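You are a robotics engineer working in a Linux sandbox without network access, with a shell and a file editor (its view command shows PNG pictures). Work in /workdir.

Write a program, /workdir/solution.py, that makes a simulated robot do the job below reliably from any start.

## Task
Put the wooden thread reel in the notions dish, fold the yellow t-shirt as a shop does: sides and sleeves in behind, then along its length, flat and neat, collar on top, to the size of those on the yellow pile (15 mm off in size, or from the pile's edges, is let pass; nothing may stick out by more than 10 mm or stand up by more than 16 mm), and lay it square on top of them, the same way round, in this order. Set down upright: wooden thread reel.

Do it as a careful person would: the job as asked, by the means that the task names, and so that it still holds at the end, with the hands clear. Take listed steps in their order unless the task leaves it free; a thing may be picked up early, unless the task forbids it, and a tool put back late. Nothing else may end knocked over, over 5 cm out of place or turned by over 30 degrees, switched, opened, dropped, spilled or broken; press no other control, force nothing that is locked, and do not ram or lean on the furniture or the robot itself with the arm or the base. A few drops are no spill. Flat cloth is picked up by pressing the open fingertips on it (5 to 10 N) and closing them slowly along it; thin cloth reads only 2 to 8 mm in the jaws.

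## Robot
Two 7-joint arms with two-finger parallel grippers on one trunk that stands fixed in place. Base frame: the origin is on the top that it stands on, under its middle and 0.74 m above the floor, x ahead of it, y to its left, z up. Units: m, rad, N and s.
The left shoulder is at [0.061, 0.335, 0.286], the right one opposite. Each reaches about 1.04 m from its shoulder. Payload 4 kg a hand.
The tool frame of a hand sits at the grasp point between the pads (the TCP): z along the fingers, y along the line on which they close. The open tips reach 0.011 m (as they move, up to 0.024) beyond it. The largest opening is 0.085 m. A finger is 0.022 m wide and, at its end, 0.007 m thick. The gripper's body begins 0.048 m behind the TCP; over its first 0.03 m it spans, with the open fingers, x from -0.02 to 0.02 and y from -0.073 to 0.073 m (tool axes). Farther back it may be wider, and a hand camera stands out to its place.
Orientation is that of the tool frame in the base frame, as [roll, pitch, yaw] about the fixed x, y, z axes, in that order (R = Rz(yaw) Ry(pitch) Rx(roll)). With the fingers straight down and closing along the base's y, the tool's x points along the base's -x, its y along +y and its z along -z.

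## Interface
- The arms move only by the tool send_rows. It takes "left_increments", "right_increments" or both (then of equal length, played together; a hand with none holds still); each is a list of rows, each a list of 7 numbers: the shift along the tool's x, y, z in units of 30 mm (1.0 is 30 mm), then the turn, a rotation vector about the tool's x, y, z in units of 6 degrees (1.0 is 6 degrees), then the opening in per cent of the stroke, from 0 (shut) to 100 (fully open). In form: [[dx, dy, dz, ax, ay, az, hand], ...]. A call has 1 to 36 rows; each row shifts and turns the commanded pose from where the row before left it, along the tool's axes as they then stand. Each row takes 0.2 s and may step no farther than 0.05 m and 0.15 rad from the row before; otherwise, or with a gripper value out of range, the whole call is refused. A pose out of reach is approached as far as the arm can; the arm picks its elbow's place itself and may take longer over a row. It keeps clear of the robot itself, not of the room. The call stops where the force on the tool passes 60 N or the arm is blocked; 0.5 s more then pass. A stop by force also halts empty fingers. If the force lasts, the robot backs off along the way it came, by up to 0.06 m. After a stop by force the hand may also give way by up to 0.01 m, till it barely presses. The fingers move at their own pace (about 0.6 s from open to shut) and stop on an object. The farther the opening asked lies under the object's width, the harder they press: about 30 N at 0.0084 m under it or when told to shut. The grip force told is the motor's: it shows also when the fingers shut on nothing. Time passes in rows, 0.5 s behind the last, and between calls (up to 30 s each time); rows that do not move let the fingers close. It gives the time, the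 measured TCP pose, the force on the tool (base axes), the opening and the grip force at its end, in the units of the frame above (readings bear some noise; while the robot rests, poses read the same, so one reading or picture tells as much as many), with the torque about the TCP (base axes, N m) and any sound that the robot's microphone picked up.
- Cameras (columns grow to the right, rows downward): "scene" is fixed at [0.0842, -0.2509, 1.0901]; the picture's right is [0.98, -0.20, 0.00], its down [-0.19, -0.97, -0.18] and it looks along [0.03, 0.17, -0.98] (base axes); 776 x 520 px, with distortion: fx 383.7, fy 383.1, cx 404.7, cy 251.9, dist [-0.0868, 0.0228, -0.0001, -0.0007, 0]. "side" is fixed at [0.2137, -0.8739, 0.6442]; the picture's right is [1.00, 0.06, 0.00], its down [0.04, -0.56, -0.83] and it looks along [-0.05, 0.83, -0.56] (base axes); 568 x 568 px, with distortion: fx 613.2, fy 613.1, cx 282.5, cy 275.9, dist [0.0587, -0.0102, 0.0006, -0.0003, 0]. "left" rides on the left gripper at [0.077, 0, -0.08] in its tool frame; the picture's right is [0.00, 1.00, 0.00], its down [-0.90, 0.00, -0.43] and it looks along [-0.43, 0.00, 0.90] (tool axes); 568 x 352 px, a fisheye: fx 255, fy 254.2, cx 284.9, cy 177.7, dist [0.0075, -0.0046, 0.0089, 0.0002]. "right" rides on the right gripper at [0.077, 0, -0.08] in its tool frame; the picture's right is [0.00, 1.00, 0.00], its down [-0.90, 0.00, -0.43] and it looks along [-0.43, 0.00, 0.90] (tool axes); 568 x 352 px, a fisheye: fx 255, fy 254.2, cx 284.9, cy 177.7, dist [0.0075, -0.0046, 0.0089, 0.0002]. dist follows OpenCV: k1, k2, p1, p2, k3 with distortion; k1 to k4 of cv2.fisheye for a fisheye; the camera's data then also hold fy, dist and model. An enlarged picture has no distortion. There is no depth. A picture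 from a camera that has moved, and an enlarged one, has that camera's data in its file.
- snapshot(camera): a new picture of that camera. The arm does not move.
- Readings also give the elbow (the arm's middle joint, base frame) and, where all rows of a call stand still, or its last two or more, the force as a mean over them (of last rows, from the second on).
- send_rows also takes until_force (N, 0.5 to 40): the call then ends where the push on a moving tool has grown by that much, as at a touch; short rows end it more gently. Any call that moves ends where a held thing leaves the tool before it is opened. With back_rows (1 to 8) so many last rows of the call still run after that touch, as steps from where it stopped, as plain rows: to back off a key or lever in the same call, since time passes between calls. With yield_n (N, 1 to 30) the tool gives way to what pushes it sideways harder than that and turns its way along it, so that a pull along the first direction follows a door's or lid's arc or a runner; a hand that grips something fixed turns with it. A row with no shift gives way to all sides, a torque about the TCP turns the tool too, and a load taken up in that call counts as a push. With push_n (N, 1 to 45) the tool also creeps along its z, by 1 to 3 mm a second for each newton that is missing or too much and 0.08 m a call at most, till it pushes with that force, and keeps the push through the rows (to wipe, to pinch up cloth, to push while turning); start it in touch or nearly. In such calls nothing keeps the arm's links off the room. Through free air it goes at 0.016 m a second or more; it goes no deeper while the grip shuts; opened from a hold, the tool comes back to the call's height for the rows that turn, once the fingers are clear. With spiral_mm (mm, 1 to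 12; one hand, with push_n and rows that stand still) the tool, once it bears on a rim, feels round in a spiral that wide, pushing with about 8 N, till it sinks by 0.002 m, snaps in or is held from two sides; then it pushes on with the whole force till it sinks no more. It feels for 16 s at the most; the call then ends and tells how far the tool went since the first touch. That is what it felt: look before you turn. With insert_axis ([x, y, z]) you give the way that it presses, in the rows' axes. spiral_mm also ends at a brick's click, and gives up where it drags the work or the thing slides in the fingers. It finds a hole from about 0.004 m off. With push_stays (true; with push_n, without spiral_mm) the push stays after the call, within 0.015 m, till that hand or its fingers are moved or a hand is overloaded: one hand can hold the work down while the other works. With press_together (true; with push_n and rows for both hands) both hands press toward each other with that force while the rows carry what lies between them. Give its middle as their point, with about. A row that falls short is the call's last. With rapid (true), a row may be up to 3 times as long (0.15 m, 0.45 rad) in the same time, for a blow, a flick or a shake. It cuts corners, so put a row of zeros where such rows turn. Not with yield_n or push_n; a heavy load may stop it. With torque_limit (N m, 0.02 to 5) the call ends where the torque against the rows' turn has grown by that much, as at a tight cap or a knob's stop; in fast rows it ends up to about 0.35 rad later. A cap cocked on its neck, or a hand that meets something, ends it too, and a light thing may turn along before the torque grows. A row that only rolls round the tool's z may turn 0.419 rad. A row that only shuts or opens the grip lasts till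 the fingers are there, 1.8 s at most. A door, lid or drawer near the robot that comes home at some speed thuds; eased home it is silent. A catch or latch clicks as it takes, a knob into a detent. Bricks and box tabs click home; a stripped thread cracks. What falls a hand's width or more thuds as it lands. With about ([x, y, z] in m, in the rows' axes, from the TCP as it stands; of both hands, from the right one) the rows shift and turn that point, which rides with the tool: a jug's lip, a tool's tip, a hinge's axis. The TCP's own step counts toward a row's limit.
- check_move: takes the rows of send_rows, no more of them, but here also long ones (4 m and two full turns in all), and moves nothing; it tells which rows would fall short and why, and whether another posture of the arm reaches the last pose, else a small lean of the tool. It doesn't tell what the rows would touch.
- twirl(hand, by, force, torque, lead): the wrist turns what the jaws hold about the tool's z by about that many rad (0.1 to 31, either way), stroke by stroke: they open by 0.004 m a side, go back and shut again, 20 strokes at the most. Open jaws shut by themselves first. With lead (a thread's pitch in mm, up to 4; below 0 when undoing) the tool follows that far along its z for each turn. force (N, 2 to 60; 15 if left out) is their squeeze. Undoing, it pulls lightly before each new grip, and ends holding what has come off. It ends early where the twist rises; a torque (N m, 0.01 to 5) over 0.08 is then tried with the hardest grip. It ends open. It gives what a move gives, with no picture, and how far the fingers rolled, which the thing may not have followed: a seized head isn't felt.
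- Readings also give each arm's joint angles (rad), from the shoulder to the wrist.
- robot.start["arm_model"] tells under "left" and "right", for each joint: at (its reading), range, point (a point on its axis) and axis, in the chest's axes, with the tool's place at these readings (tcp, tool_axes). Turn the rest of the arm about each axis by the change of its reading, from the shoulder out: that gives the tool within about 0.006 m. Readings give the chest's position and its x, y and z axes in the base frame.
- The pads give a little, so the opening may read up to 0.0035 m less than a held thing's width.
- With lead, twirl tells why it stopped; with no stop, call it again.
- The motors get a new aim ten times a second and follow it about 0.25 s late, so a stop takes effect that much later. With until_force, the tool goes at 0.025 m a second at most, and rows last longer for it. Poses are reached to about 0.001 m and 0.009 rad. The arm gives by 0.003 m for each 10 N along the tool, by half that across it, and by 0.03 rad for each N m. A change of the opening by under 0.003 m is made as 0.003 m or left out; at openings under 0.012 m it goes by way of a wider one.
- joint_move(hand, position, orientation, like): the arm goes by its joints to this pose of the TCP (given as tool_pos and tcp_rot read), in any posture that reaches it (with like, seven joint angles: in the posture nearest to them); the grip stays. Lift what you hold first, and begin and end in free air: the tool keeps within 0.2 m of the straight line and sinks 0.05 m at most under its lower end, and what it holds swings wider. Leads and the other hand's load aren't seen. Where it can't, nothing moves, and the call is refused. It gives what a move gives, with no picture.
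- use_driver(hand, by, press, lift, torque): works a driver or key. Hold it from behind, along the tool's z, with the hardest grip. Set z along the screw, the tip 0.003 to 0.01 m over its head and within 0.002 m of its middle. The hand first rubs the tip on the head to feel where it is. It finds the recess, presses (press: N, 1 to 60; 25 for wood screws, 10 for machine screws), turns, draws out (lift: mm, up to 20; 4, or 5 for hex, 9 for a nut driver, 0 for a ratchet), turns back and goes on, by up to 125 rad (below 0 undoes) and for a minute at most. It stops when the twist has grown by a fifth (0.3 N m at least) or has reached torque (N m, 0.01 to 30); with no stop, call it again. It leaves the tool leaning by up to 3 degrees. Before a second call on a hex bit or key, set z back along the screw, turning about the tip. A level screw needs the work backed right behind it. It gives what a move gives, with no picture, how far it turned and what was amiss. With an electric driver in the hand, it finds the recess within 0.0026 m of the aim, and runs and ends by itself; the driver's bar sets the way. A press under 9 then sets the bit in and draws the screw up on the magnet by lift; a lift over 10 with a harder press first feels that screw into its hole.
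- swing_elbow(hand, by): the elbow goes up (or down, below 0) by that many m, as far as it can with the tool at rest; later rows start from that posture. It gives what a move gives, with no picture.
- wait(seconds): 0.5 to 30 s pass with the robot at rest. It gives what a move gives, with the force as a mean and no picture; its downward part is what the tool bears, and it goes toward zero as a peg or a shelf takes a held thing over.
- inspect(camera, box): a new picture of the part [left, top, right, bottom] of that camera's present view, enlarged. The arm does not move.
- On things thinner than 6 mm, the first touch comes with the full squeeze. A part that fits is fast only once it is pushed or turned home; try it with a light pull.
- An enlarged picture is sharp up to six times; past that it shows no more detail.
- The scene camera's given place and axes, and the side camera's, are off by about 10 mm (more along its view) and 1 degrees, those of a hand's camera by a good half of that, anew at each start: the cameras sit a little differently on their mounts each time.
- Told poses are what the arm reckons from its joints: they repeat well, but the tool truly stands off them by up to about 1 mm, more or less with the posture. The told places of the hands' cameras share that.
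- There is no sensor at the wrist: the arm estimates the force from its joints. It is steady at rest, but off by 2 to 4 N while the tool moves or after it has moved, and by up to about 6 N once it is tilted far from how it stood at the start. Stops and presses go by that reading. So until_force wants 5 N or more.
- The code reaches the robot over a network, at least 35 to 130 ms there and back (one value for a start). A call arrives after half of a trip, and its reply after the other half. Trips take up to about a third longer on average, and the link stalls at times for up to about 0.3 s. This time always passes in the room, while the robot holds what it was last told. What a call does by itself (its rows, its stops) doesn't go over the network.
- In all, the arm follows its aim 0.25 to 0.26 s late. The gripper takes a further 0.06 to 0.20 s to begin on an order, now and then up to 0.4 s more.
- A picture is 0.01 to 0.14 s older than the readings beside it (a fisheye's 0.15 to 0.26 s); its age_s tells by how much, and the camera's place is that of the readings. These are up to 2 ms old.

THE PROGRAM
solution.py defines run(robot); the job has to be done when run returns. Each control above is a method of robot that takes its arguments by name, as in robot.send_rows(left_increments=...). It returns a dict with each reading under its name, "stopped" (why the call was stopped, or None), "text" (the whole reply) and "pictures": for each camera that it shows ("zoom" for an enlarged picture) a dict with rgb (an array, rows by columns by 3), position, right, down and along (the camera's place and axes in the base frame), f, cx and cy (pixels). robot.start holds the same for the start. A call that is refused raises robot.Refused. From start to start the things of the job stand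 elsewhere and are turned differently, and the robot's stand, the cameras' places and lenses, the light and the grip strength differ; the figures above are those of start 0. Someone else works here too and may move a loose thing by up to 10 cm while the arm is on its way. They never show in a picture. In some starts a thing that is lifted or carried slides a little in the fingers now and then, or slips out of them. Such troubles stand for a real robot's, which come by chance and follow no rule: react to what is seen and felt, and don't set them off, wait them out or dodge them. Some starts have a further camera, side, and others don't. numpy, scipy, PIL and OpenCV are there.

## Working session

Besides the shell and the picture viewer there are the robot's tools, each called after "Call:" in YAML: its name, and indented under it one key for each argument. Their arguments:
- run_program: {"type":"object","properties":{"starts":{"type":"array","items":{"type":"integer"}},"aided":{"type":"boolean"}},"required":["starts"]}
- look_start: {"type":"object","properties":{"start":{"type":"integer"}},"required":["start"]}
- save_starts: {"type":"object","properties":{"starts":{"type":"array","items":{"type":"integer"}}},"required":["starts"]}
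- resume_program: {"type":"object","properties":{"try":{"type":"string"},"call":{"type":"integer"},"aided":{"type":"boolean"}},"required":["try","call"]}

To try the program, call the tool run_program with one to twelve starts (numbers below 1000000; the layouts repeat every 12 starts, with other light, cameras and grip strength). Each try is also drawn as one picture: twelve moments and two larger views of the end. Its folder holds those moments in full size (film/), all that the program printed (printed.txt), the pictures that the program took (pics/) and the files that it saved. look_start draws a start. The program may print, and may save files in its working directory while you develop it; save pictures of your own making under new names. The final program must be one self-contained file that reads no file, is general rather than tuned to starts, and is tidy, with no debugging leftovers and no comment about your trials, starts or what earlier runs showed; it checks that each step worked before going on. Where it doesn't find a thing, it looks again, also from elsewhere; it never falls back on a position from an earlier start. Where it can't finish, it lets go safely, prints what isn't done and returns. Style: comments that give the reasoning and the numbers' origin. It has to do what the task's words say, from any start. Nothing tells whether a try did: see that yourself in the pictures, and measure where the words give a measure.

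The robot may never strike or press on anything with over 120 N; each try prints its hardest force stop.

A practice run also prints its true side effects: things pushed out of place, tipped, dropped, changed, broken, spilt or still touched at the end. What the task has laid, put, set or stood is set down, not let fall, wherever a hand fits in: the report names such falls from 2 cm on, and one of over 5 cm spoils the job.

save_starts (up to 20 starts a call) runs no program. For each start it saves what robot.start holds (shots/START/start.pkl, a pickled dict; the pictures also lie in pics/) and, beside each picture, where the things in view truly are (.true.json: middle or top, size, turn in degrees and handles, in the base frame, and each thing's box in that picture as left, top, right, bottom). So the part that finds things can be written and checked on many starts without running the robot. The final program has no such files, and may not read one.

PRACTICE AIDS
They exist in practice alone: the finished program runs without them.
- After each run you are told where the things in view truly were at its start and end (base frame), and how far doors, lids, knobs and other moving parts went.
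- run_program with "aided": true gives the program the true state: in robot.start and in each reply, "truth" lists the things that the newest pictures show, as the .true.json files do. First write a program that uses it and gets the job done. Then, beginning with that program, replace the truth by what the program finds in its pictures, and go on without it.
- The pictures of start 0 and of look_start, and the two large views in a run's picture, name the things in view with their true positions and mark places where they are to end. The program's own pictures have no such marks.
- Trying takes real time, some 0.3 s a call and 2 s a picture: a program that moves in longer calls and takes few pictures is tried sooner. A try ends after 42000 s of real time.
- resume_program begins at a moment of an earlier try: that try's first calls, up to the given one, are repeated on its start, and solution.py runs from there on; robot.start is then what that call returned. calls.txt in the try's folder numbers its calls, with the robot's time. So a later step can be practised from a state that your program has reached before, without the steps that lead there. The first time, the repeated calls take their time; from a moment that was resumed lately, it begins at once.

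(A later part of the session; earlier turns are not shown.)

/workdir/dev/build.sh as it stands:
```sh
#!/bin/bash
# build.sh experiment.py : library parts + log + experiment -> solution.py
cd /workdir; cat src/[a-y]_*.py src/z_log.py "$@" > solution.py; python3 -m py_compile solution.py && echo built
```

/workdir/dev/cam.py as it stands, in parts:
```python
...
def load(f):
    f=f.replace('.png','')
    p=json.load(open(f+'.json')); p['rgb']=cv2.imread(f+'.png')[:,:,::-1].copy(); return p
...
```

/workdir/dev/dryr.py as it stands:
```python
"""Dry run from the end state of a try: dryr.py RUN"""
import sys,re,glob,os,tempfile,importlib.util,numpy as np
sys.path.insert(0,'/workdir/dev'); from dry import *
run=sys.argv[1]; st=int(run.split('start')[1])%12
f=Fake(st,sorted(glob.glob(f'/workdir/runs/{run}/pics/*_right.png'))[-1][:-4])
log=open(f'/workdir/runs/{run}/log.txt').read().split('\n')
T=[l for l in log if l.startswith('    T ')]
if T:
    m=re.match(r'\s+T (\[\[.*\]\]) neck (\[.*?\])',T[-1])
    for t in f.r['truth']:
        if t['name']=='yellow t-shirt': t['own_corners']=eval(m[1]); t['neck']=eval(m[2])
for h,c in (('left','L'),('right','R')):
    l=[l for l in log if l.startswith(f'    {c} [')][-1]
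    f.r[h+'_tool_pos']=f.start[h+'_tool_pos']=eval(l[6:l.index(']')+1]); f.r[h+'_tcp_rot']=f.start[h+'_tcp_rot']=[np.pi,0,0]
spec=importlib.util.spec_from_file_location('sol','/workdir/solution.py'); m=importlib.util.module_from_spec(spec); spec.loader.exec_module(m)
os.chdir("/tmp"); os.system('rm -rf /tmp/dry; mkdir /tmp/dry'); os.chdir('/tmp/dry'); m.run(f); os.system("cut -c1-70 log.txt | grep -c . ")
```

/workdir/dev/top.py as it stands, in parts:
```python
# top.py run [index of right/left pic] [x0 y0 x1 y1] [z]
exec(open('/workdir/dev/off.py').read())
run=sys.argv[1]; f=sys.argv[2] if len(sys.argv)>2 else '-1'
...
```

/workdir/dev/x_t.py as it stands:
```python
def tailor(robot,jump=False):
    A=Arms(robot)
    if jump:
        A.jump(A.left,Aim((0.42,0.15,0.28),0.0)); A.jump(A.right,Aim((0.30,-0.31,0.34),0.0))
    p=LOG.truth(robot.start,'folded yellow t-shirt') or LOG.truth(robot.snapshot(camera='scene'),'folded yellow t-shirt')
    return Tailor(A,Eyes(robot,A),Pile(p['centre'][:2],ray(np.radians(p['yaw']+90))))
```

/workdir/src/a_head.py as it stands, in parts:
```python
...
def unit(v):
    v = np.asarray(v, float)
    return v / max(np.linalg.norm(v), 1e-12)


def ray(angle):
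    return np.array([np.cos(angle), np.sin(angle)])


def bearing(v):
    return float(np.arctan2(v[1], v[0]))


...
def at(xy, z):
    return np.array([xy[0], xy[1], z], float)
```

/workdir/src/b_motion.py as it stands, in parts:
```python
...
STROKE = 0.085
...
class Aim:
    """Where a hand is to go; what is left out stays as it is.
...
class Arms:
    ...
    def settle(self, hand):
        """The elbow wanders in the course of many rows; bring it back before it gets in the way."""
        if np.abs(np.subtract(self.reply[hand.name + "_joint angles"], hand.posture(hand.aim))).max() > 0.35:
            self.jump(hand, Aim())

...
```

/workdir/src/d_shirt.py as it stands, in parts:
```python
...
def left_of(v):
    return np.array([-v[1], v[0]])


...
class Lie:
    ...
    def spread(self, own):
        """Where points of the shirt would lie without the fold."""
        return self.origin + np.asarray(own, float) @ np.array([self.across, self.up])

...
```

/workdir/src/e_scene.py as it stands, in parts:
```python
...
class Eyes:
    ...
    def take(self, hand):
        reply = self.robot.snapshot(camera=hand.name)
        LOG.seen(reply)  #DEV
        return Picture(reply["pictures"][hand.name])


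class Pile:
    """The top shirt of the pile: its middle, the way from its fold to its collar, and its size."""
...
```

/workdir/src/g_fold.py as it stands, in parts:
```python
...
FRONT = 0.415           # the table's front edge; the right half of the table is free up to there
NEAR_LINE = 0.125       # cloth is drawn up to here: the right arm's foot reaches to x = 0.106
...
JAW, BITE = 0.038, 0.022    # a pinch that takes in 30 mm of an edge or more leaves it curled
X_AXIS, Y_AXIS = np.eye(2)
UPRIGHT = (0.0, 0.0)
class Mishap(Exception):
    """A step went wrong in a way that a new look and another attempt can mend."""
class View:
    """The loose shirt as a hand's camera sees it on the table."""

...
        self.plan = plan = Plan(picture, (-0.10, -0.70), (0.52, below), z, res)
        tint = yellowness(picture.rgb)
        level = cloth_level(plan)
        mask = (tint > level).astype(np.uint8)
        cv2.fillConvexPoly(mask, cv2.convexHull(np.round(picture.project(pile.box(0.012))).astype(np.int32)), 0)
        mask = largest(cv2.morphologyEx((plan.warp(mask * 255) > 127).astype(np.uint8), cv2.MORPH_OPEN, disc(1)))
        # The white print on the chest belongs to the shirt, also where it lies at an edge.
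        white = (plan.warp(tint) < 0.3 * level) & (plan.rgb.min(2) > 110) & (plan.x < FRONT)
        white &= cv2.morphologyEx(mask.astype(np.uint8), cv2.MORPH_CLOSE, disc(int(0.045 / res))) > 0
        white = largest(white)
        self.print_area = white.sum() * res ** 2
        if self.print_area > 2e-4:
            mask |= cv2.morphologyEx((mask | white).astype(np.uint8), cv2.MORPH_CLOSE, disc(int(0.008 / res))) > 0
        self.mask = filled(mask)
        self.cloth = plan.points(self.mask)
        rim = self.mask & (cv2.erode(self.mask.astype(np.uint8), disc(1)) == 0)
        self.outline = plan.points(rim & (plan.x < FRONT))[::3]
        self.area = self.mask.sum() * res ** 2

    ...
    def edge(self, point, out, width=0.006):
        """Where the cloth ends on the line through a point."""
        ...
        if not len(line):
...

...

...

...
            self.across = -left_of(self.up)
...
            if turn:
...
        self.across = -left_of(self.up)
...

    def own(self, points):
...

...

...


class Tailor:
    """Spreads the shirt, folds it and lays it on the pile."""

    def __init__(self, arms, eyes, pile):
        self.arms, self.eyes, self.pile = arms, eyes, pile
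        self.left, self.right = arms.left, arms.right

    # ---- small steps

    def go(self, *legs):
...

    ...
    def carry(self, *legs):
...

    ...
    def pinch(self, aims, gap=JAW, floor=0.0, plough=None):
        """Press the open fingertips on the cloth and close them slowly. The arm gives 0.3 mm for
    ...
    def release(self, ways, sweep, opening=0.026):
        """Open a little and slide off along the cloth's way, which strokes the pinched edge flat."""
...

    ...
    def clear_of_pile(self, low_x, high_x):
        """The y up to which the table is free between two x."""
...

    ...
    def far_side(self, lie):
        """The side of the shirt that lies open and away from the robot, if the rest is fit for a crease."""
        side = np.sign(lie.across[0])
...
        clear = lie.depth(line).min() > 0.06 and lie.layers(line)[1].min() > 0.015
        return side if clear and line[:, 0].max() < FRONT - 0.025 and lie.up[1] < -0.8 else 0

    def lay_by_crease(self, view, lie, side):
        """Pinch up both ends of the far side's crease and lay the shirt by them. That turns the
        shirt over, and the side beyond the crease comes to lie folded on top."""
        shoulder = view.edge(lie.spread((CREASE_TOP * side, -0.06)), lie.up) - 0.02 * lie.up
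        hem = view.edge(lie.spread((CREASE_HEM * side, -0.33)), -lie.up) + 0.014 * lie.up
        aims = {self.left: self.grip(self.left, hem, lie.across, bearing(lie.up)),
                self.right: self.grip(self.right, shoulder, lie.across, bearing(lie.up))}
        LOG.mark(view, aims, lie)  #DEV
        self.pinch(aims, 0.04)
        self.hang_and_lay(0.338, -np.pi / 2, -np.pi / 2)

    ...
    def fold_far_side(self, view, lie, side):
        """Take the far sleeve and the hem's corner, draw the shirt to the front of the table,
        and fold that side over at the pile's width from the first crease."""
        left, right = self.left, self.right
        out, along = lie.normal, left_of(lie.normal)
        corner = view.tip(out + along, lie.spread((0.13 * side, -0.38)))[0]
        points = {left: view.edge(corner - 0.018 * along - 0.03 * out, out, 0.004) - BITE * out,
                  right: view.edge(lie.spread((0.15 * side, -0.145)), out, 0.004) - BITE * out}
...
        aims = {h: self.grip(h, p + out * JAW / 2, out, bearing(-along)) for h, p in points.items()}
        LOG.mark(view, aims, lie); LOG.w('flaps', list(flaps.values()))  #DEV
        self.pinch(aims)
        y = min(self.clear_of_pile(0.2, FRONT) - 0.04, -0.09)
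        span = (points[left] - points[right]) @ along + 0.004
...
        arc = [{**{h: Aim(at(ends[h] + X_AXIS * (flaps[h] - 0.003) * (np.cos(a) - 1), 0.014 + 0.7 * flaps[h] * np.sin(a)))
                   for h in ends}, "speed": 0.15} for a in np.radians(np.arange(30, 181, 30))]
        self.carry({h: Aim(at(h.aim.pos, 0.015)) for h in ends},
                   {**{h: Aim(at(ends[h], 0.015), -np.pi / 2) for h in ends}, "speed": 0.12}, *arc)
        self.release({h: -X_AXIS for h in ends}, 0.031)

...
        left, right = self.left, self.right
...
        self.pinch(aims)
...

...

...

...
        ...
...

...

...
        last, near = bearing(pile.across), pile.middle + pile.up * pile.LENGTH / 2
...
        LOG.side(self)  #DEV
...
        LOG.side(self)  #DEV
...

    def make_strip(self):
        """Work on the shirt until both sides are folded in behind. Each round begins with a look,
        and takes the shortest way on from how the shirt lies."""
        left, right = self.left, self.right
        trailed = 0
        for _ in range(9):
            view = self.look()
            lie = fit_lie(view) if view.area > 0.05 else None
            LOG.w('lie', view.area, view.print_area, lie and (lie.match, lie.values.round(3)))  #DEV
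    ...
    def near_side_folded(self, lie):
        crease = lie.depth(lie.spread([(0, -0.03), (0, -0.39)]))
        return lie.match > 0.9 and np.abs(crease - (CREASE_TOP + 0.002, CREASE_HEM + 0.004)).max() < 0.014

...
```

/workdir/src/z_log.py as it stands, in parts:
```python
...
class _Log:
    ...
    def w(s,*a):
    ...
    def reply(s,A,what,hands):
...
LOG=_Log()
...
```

View /workdir/pics/a.png

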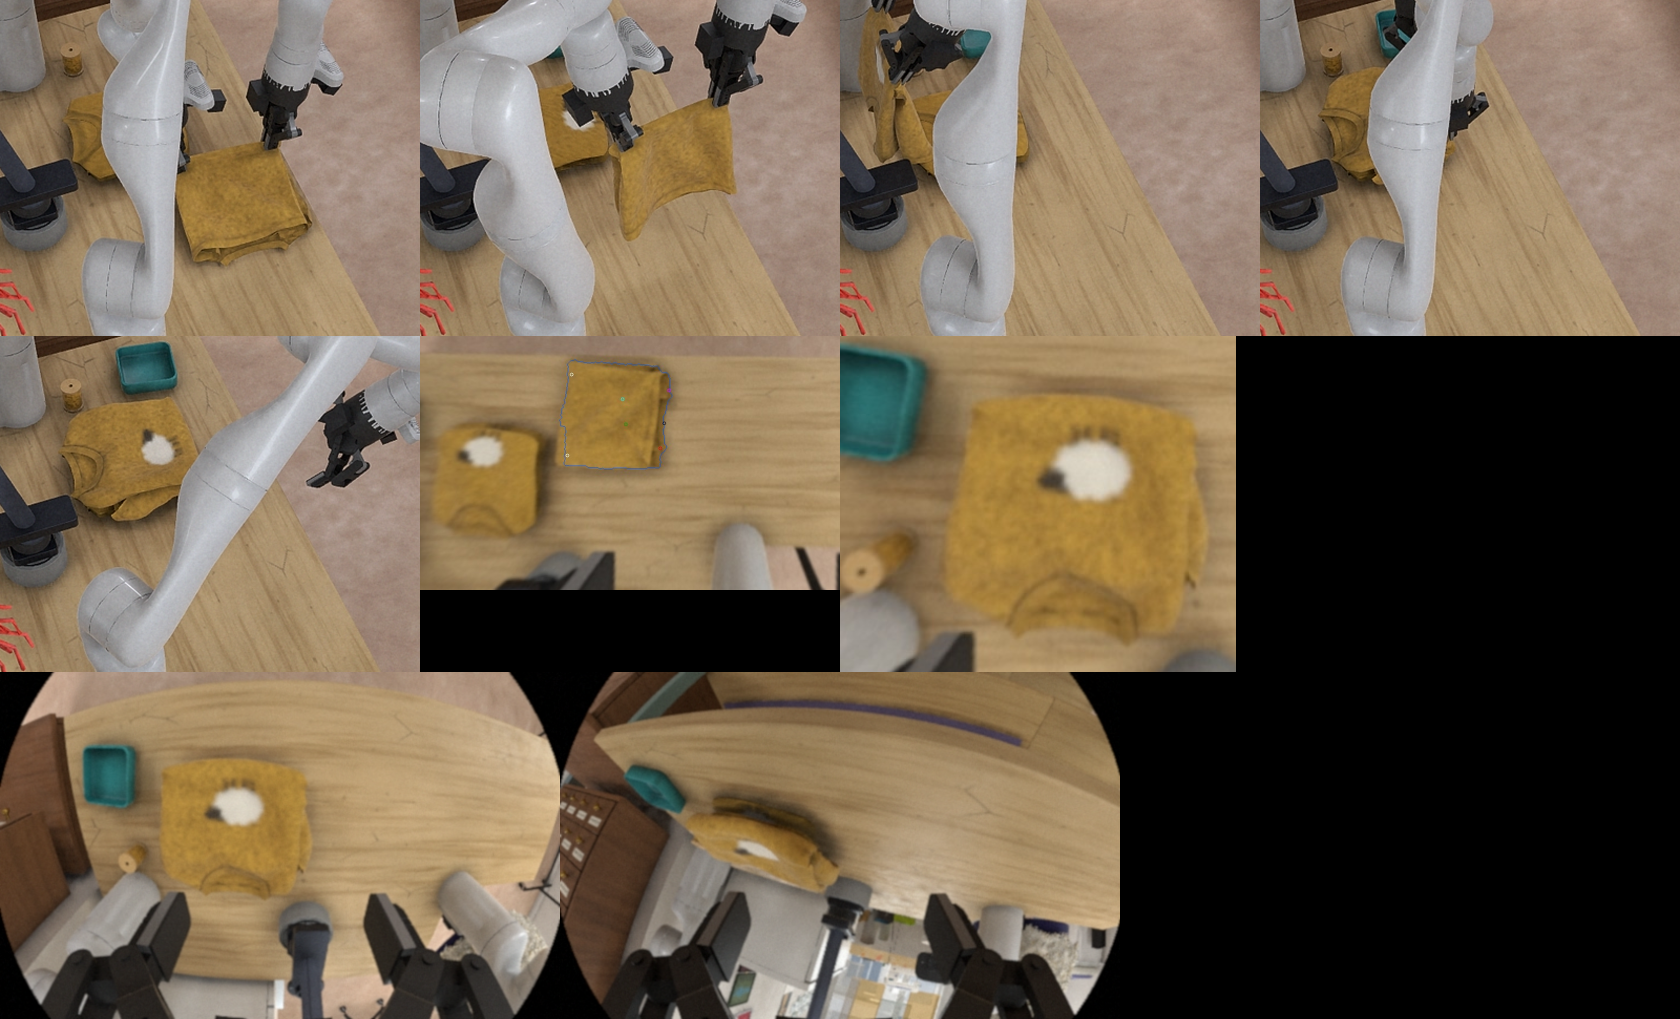

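```bash
cd /workdir
python3 - <<'E'
s=open('src/g_fold.py').read()
s=s.replace("CREASE = 0.09           # half the width of the shirts on the pile\n","""# The side creases run this far from the shirt's middle, at the shoulder and at the hem. They
# close in a little toward the hem, since narrow flaps spring open while the folded shirt hangs.
CREASE_TOP, CREASE_HEM = 0.092, 0.077
HEM_SHORT = 0.02        # the hem is laid this far short of the collar's top
""")
s=s.replace("line = lie.spread([(CREASE * side, -0.04), (CREASE * side, -0.375)])","line = lie.spread([(CREASE_TOP * side, -0.04), (CREASE_HEM * side, -0.375)])")
s=s.replace("lie.spread((CREASE * side, -0.06))","lie.spread((CREASE_TOP * side, -0.06))").replace("lie.spread((CREASE * side, -0.33))","lie.spread((CREASE_HEM * side, -0.33))")
s=s.replace("""        # The crease's rounding and the parting stroke take 8 mm off the width.
        flaps = {h: (p - view.edge(p, -out, 0.02)) @ out - (2 * CREASE + 0.008) for h, p in points.items()}""",
"""        widths = {h: 2 * np.interp(lie.own(p)[1], (-0.39, -0.03), (CREASE_HEM, CREASE_TOP)) for h, p in points.items()}
        flaps = {h: (p - view.edge(p, -out, 0.02)) @ out - widths[h] - 0.003 for h, p in points.items()}""")
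s=s.replace("""        ends = {h: np.array([FRONT - 0.02 + flaps[h], y - span * (h is right)]) for h in points}""",
"""        ends = {h: np.array([0.305 + widths[h] / 2 + flaps[h], y - span * (h is right)]) for h in points}""")
s=s.replace("np.abs(crease - CREASE).max() < 0.014","np.abs(crease - (CREASE_TOP + 0.002, CREASE_HEM + 0.004)).max() < 0.014")
s=s.replace("""    def make_strip(self):""",'''    def fold_length(self, view):
        """Take the hem's corners, draw the strip up to the pile (the left arm does not reach the
        collar where it lies), and fold the hem over onto the shoulders. The sleeves stay flat."""
        left, right = self.left, self.right
        strip = Outline(view, Y_AXIS)
        out, along = strip.across, strip.up
        points = {h: view.edge(strip.side(sign, strip.top - 0.025) - sign * 0.017 * out, along, 0.004) - BITE * along
                  for h, sign in ((left, -1), (right, 1))}
        # The cameras face away from each other, so the hands fit side by side.
        aims = {h: Aim(at(points[h] + along * JAW / 2, 0), bearing(out) - np.pi * (h is left), None, -0.05 * sign * out)
                for h, sign in ((left, -1), (right, 1))}
        LOG.mark(view, aims); LOG.w('strip', strip.top - strip.bottom, [round(strip.width(strip.bottom + d), 3) for d in (0.05, 0.2, 0.36)])  #DEV
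        self.go({left: Aim((0.24, 0.02, 0.2), -np.pi / 2), right: Aim((0.40, -0.2, 0.2))},
                {left: Aim((0.23, -0.06, 0.12), -np.pi, JAW, (0.05, 0))})
        self.pinch(aims)
        # The strip follows the hands like a board, so they keep their places to each other.
        places = {h: strip.own(p) - (0, strip.top - BITE) for h, p in points.items()}

        def both(middle, z, tip=0.0, speed=0.15):
            return {left: Aim(at(middle + places[left], z), -np.pi, None, (0.1, -tip)),
                    right: Aim(at(middle + places[right], z), 0.0, None, (-0.1, -tip)), "speed": speed}

        fold = np.array([0.305, self.clear_of_pile(0.2, 0.4) - 0.035])
        self.carry({h: Aim(at(h.aim.pos, 0.04)) for h in places},
                   both(fold + 0.04 * Y_AXIS, 0.085), both(fold + 0.18 * Y_AXIS, 0.075),
                   both(fold + 0.14 * Y_AXIS, 0.12), both(fold + 0.01 * Y_AXIS, 0.15))
        # From here the right camera sees where the collar has come to lie.
        view = View(self.eyes.take(right), self.pile, 0.006, 0.001, below=fold[1] - 0.09)
        collar = Outline(view, Y_AXIS, turn=False)
        shoulders = (collar.side(1, collar.bottom + 0.055) + collar.side(-1, collar.bottom + 0.055)) / 2
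        LOG.view(view); LOG.w('collar', shoulders, fold)  #DEV
        if np.linalg.norm(shoulders - (fold - 0.145 * Y_AXIS)) > 0.05:
            raise Mishap("the strip did not follow the hands")
        hem = shoulders + (HEM_SHORT + BITE - 0.055) * Y_AXIS
        places = {h: p * (1, -1) for h, p in places.items()}
        self.carry(both(hem + 0.075 * Y_AXIS, 0.09, 0.35), both(hem, 0.024, 0.4))
        self.release({h: -Y_AXIS for h in places}, 0.03)
        self.go({left: Aim((0.26, -0.05, 0.2), -np.pi / 2)})

    def lay_on_pile(self, view):
        """Take the folded shirt by its fold, where the outer layer wraps all others, let it hang,
        and lay it on the pile from the collar's end outward. That turns it collar up."""
        left, right, pile = self.left, self.right, self.pile
        packet = Outline(view, Y_AXIS)
        out, along = packet.across, packet.up
        points = {h: view.edge(packet.side(sign, packet.top - 0.035) - sign * 0.018 * out, along, 0.004) - 0.024 * along
                  for h, sign in ((left, 1), (right, -1))}
        aims = {h: Aim(at(points[h] + along * JAW / 2, 0), bearing(out), None, -SPLAY * sign * out)
                for h, sign in ((left, 1), (right, -1))}
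        LOG.mark(view, aims); LOG.w('packet', packet.top - packet.bottom, [round(packet.width(packet.bottom + d), 3) for d in (0.05, 0.15)])  #DEV
        self.go({right: Aim(at(points[right] - 0.03 * out, 0.16), 0.0, JAW, (SPLAY, 0)),
                 left: Aim(at(points[left] + 0.05 * out, 0.14), 0.0, JAW, (-SPLAY, 0))})
        self.pinch(aims, floor=0.001)
        half = np.linalg.norm(points[left] - points[right]) / 2

        def both(middle, z, turn, tip=0.0, speed=0.18):
            e = ray(turn)
            return {left: Aim(at(middle + half * e, z), turn, None, tip * left_of(e) - 0.25 * e),
                    right: Aim(at(middle - half * e, z), turn, None, tip * left_of(e) + 0.25 * e), "speed": speed}

        start, first = (left.aim.pos + right.aim.pos)[:2] / 2, bearing(points[left] - points[right])
        last, near = bearing(-pile.across), pile.middle + pile.up * pile.LENGTH / 2
        self.carry({h: Aim(at(h.aim.pos, 0.05)) for h in aims}, both(start - 0.03 * along, 0.11, first),
                   both(start - 0.08 * along, 0.19, first), both(start - 0.08 * along, 0.26, first + 0.2))
        LOG.side(self)  #DEV
        self.carry(both(pile.middle, 0.26, last, 0.3), both(near, 0.255, last, 0.5))
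        LOG.side(self)  #DEV
        self.carry(both(near - 0.02 * pile.up, 0.22, last, 0.5), both(near - 0.08 * pile.up, 0.185, last, 0.3),
                   both(near - 0.15 * pile.up, 0.125, last, 0.1), both(near - 0.183 * pile.up, 0.064, last, 0, 0.1))
        self.release({h: -pile.up for h in aims}, 0.02, 0.03)

    def make_strip(self):''')
s=s.replace("JAW, BITE =","SPLAY = 0.2             # two hands side by side lean apart by this much each (rad)\nJAW, BITE =")
s=s.replace("def __init__(self, picture, pile, z=0.005, res=0.002):","def __init__(self, picture, pile, z=0.005, res=0.002, below=0.26):").replace("(0.52, 0.26), z, res)","(0.52, below), z, res)")
s=s.replace("class Tailor:",'''class Outline:
    """The frame of a folded shirt: its middle line, found half way between its sides."""

    def __init__(self, view, up, turn=True):
        self.view, self.up, self.middle = view, up, view.cloth.mean(0)
        for _ in range(3):
            self.across = -left_of(self.up)
            self.bottom, self.top = np.percentile((view.cloth - self.middle) @ self.up, (0.1, 99.9))
            if turn:
                heights = np.linspace(self.bottom + 0.04, self.top - 0.025, 12)
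                middles = np.array([self.side(1, h) + self.side(-1, h) for h in heights]) / 2
                self.middle, self.up = middles.mean(0), unit(np.polyfit(heights, middles, 1)[0])
        self.across = -left_of(self.up)
        self.bottom, self.top = np.percentile((view.cloth - self.middle) @ self.up, (0.1, 99.9))

    def own(self, points):
        return (points - self.middle) @ np.array([self.across, self.up]).T

    def side(self, sign, height):
        return self.view.edge(self.middle + height * self.up, sign * self.across)

    def width(self, height):
        return float((self.side(1, height) - self.side(-1, height)) @ self.across)


class Tailor:''')
s=s.replace("last, near = bearing(-pile.across)","last, near = bearing(pile.across)")
open('src/g_fold.py','w').write(s)
E
cat > dev/e17.py <<'E'
PILES=PILES_HERE
def run(robot):
    T=tailor(robot); A=T.arms; L,R=T.left,T.right; out=[]
    real=A.go
    def lifted(*legs,**k):
        for leg in legs:
            for h in (L,R):
                if h in leg and leg[h].pos is not None and leg[h].pos[1]>-0.03 and leg[h].pos[0]<0.36: leg[h].pos=at(leg[h].pos,max(0.10,leg[h].pos[2]))
                if h in leg and leg[h].pos is not None: leg[h].pos=at(leg[h].pos,max(0.012,leg[h].pos[2]))
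            leg.pop('speed',None)
        ok=real(*legs,**k)
        if not ok: LOG.step(tag+A.reply['text'].split('\n')[0][-100:][:0]+' F')
        return True
    A.go=lifted; T.holds=lambda h: True
    class FakeView(View):
        def __init__(s,lo,hi,w0,w1):
            g=np.mgrid[0.1:0.5:0.002,lo:hi:0.002].reshape(2,-1).T; s.cloth=g[abs(g[:,0]-0.305)<np.interp(g[:,1],(lo,hi),(w0,w1))/2]
    LOG.mark=LOG.view=lambda *a:None; T.eyes.take=lambda h:None
    def park():
        real({h: Aim(at(h.aim.pos, max(0.14, h.aim.pos[2]))) for h in (L,R)},{L: Aim((0.40, 0.12, 0.26), 0.0, STROKE, UPRIGHT),R: Aim((0.30, -0.31, 0.34), 0.0, STROKE, UPRIGHT)}); A.settle(L); A.settle(R)
    for k,(c,yaw) in PILES.items():
        T.pile=Pile(c,ray(np.radians(yaw+90))); f=T.clear_of_pile(0.2,0.4)-0.035; LOG.w('PILE',k,f)
        globals()['View']=lambda *a,**kw: FakeView(f-0.2,f-0.09,0.184,0.17)
        tag=f'{k}hem'; park(); y=min(f+0.01,-0.08); T.fold_length(FakeView(y-0.39,y,0.184,0.154))
        tag=f'{k}lay'; park(); T.lay_on_pile(FakeView(f-0.2,f,0.184,0.168))
    print(LOG.steps)
E
python3 - <<'E'
exec(open('/workdir/dev/off.py').read())
P={}
for k in range(12):
    T=[t for t in json.load(open(f'/workdir/shots/{k}/pics/000_scene.true.json'))['things'] if t['name']=='folded yellow t-shirt'][0]
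    t=Tailor.__new__(Tailor); t.pile=p=Pile(T['centre'][:2],ray(np.radians(T['yaw']+90))); P[k]=(T['centre'][:2],T['yaw'])
    print(k,P[k],'low',round(t.clear_of_pile(0.2,0.4),3),'near corners',[(p.middle+p.up*0.1+s*p.across*0.09).round(3).tolist() for s in (1,-1)])
s=open('/workdir/dev/e17.py').read().replace('PILES_HERE',repr(P)); open('/workdir/dev/e17.py','w').write(s)
E
dev/build.sh dev/x_t.py dev/e17.py; python3 dev/dryr.py 020_start5
```

```text
0 ([0.192, 0.058], 111.0) low -0.041 near corners [[0.066, 0.106], [0.131, -0.062]]
1 ([0.228, 0.125], 73.0) low -0.0 near corners [[0.159, 0.24], [0.106, 0.068]]
2 ([0.218, 0.117], 105.0) low 0.011 near corners [[0.098, 0.178], [0.145, 0.004]]
3 ([0.19, 0.102], 72.0) low -0.024 near corners [[0.123, 0.218], [0.067, 0.047]]
4 ([0.228, 0.122], 98.0) low 0.02 near corners [[0.116, 0.197], [0.141, 0.019]]
5 ([0.186, 0.117], 85.0) low 0.01 near corners [[0.094, 0.215], [0.079, 0.036]]
6 ([0.228, 0.133], 84.0) low 0.024 near corners [[0.138, 0.233], [0.119, 0.054]]
7 ([0.201, 0.101], 97.0) low 0.002 near corners [[0.091, 0.178], [0.113, -0.001]]
8 ([0.246, 0.087], 92.0) low -0.012 near corners [[0.143, 0.173], [0.149, -0.006]]
9 ([0.214, 0.108], 67.0) low -0.024 near corners [[0.157, 0.23], [0.087, 0.064]]
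10 ([0.232, 0.095], 61.0) low -0.043 near corners [[0.188, 0.222], [0.101, 0.065]]
11 ([0.237, 0.067], 62.0) low -0.07 near corners [[0.191, 0.193], [0.106, 0.034]]
built
616
[]
```

Call:
resume_program:
  try: "020_start5"
  call: 97
  aided: true

```text
start 5: the program ran to its end; ended at 842 s after 207 calls; force stops 0; side effects: none; picture: runs/021_start5/film.png
truly, at the start (base frame, m): wooden thread reel middle [0.151, 0.303, 0.025], turned 88.0 degrees; notions dish top [0.296, 0.332, 0.004], turned 80.0 degrees; yellow t-shirt middle [0.213, -0.28, 0.029], its own corners (two of the hem, then the upper outer ends) [[0.268, -0.249, 0.002], [0.257, -0.315, 0.002], [0.232, -0.364, 0.004], [0.185, -0.256, 0.001]], the middle of its top edge [0.213, -0.342, 0.027], 21% lying open; folded yellow t-shirt middle [0.186, 0.117, 0.03], turned 85.0 degrees
truly, at the end (base frame, m): wooden thread reel middle [0.151, 0.303, 0.025], turned 88.0 degrees; notions dish top [0.296, 0.332, 0.004], turned 80.0 degrees; yellow t-shirt middle [0.21, 0.118, 0.051], its own corners (two of the hem, then the upper outer ends) [[0.137, 0.009, 0.031], [0.16, 0.22, 0.026], [0.164, 0.126, 0.046], [0.17, 0.139, 0.052]], the middle of its top edge [0.1, 0.122, 0.042], 36% lying open; folded yellow t-shirt middle [0.186, 0.117, 0.03], turned 85.0 degrees; folded yellow t-shirt middle [0.193, 0.124, 0.01], turned 82.0 degrees; notions dish middle [0.296, 0.332, 0.014], turned 80.0 degrees
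truly, parts that move: red thread drawer slides from 0 (shut) to 129 (open) mm: 0 at the start, 0 to 0 on the way, 0 at the end; red bobbins drawer slides from 0 (shut) to 129 (open) mm: 0 at the start, 0 to 0 on the way, 0 at the end; red beads drawer slides from 0 (shut) to 129 (open) mm: 0 at the start, 0 to 0 on the way, 0 at the end; red buttons drawer slides from 0 (shut) to 129 (open) mm: 0 at the start, 0 to 0 on the way, 0 at the end
[]
```

```bash
cd /workdir; grep -A1 -E '^PILE|arrived=False' runs/$(ls runs | tail -1)/log.txt | grep -v '^--\|arrived=True\|^strip' | sed 's/out of reach, approached as far as the arm can//' | cut -c1-170 | head -70
```

```text
PILE 0 -0.07619579271194973
PILE 1 -0.03514782434207167
PILE 2 -0.023789949915737088
PILE 3 -0.05942286549223193
PILE 4 -0.014534603242636016
PILE 5 -0.024996322758364317
PILE 6 -0.010699955547363568
PILE 7 -0.0325796183024549
PILE 8 -0.04744097940607894
PILE 9 -0.0592130719509361
PILE 10 -0.07782976547614204
PILE 11 -0.10499705709965812
```

```bash
cd /workdir; ls; ls src dev runs; wc -l src/*.py
```

```text
__pycache__
dev
pics
runs
shots
solution.py
src
start0
dev:
build.sh
cam.py
dry.py
dryr.py
e1.py
e10.py
e11.py
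e12.py
e13.py
e14.py
e15.py
e16.py
e17.py
e2.py
e3.py
e4.py
e5.py
e6.py
e7.py
e8.py
e9.py
kin.py
last.sh
lib0.py
mont.py
off.py
rows.py
see.sh
see2.sh
top.py
x_common.py
x_fold.py
x_hem.py
x_t.py
x_tr.py

runs:
002_start0
003_start0
004_start0
005_start0
005_start1
005_start2
005_start4
006_start0
006_start1
006_start10
006_start11
006_start2
006_start3
006_start4
006_start5
006_start6
006_start7
006_start8
006_start9
007_start9
008_start9
009_start9
010_start9
011_start9
012_start9
013_start9
014_start9
015_start0
015_start3
015_start5
015_start9
016_start5
017_start5
018_start5
019_start5
020_start5
021_start5

src:
a_head.py
b_motion.py
c_vision.py
d_shirt.py
e_scene.py
g_fold.py
z_log.py
   31 src/a_head.py
  184 src/b_motion.py
   97 src/c_vision.py
  108 src/d_shirt.py
   31 src/e_scene.py
  422 src/g_fold.py
   38 src/z_log.py
  911 total
```

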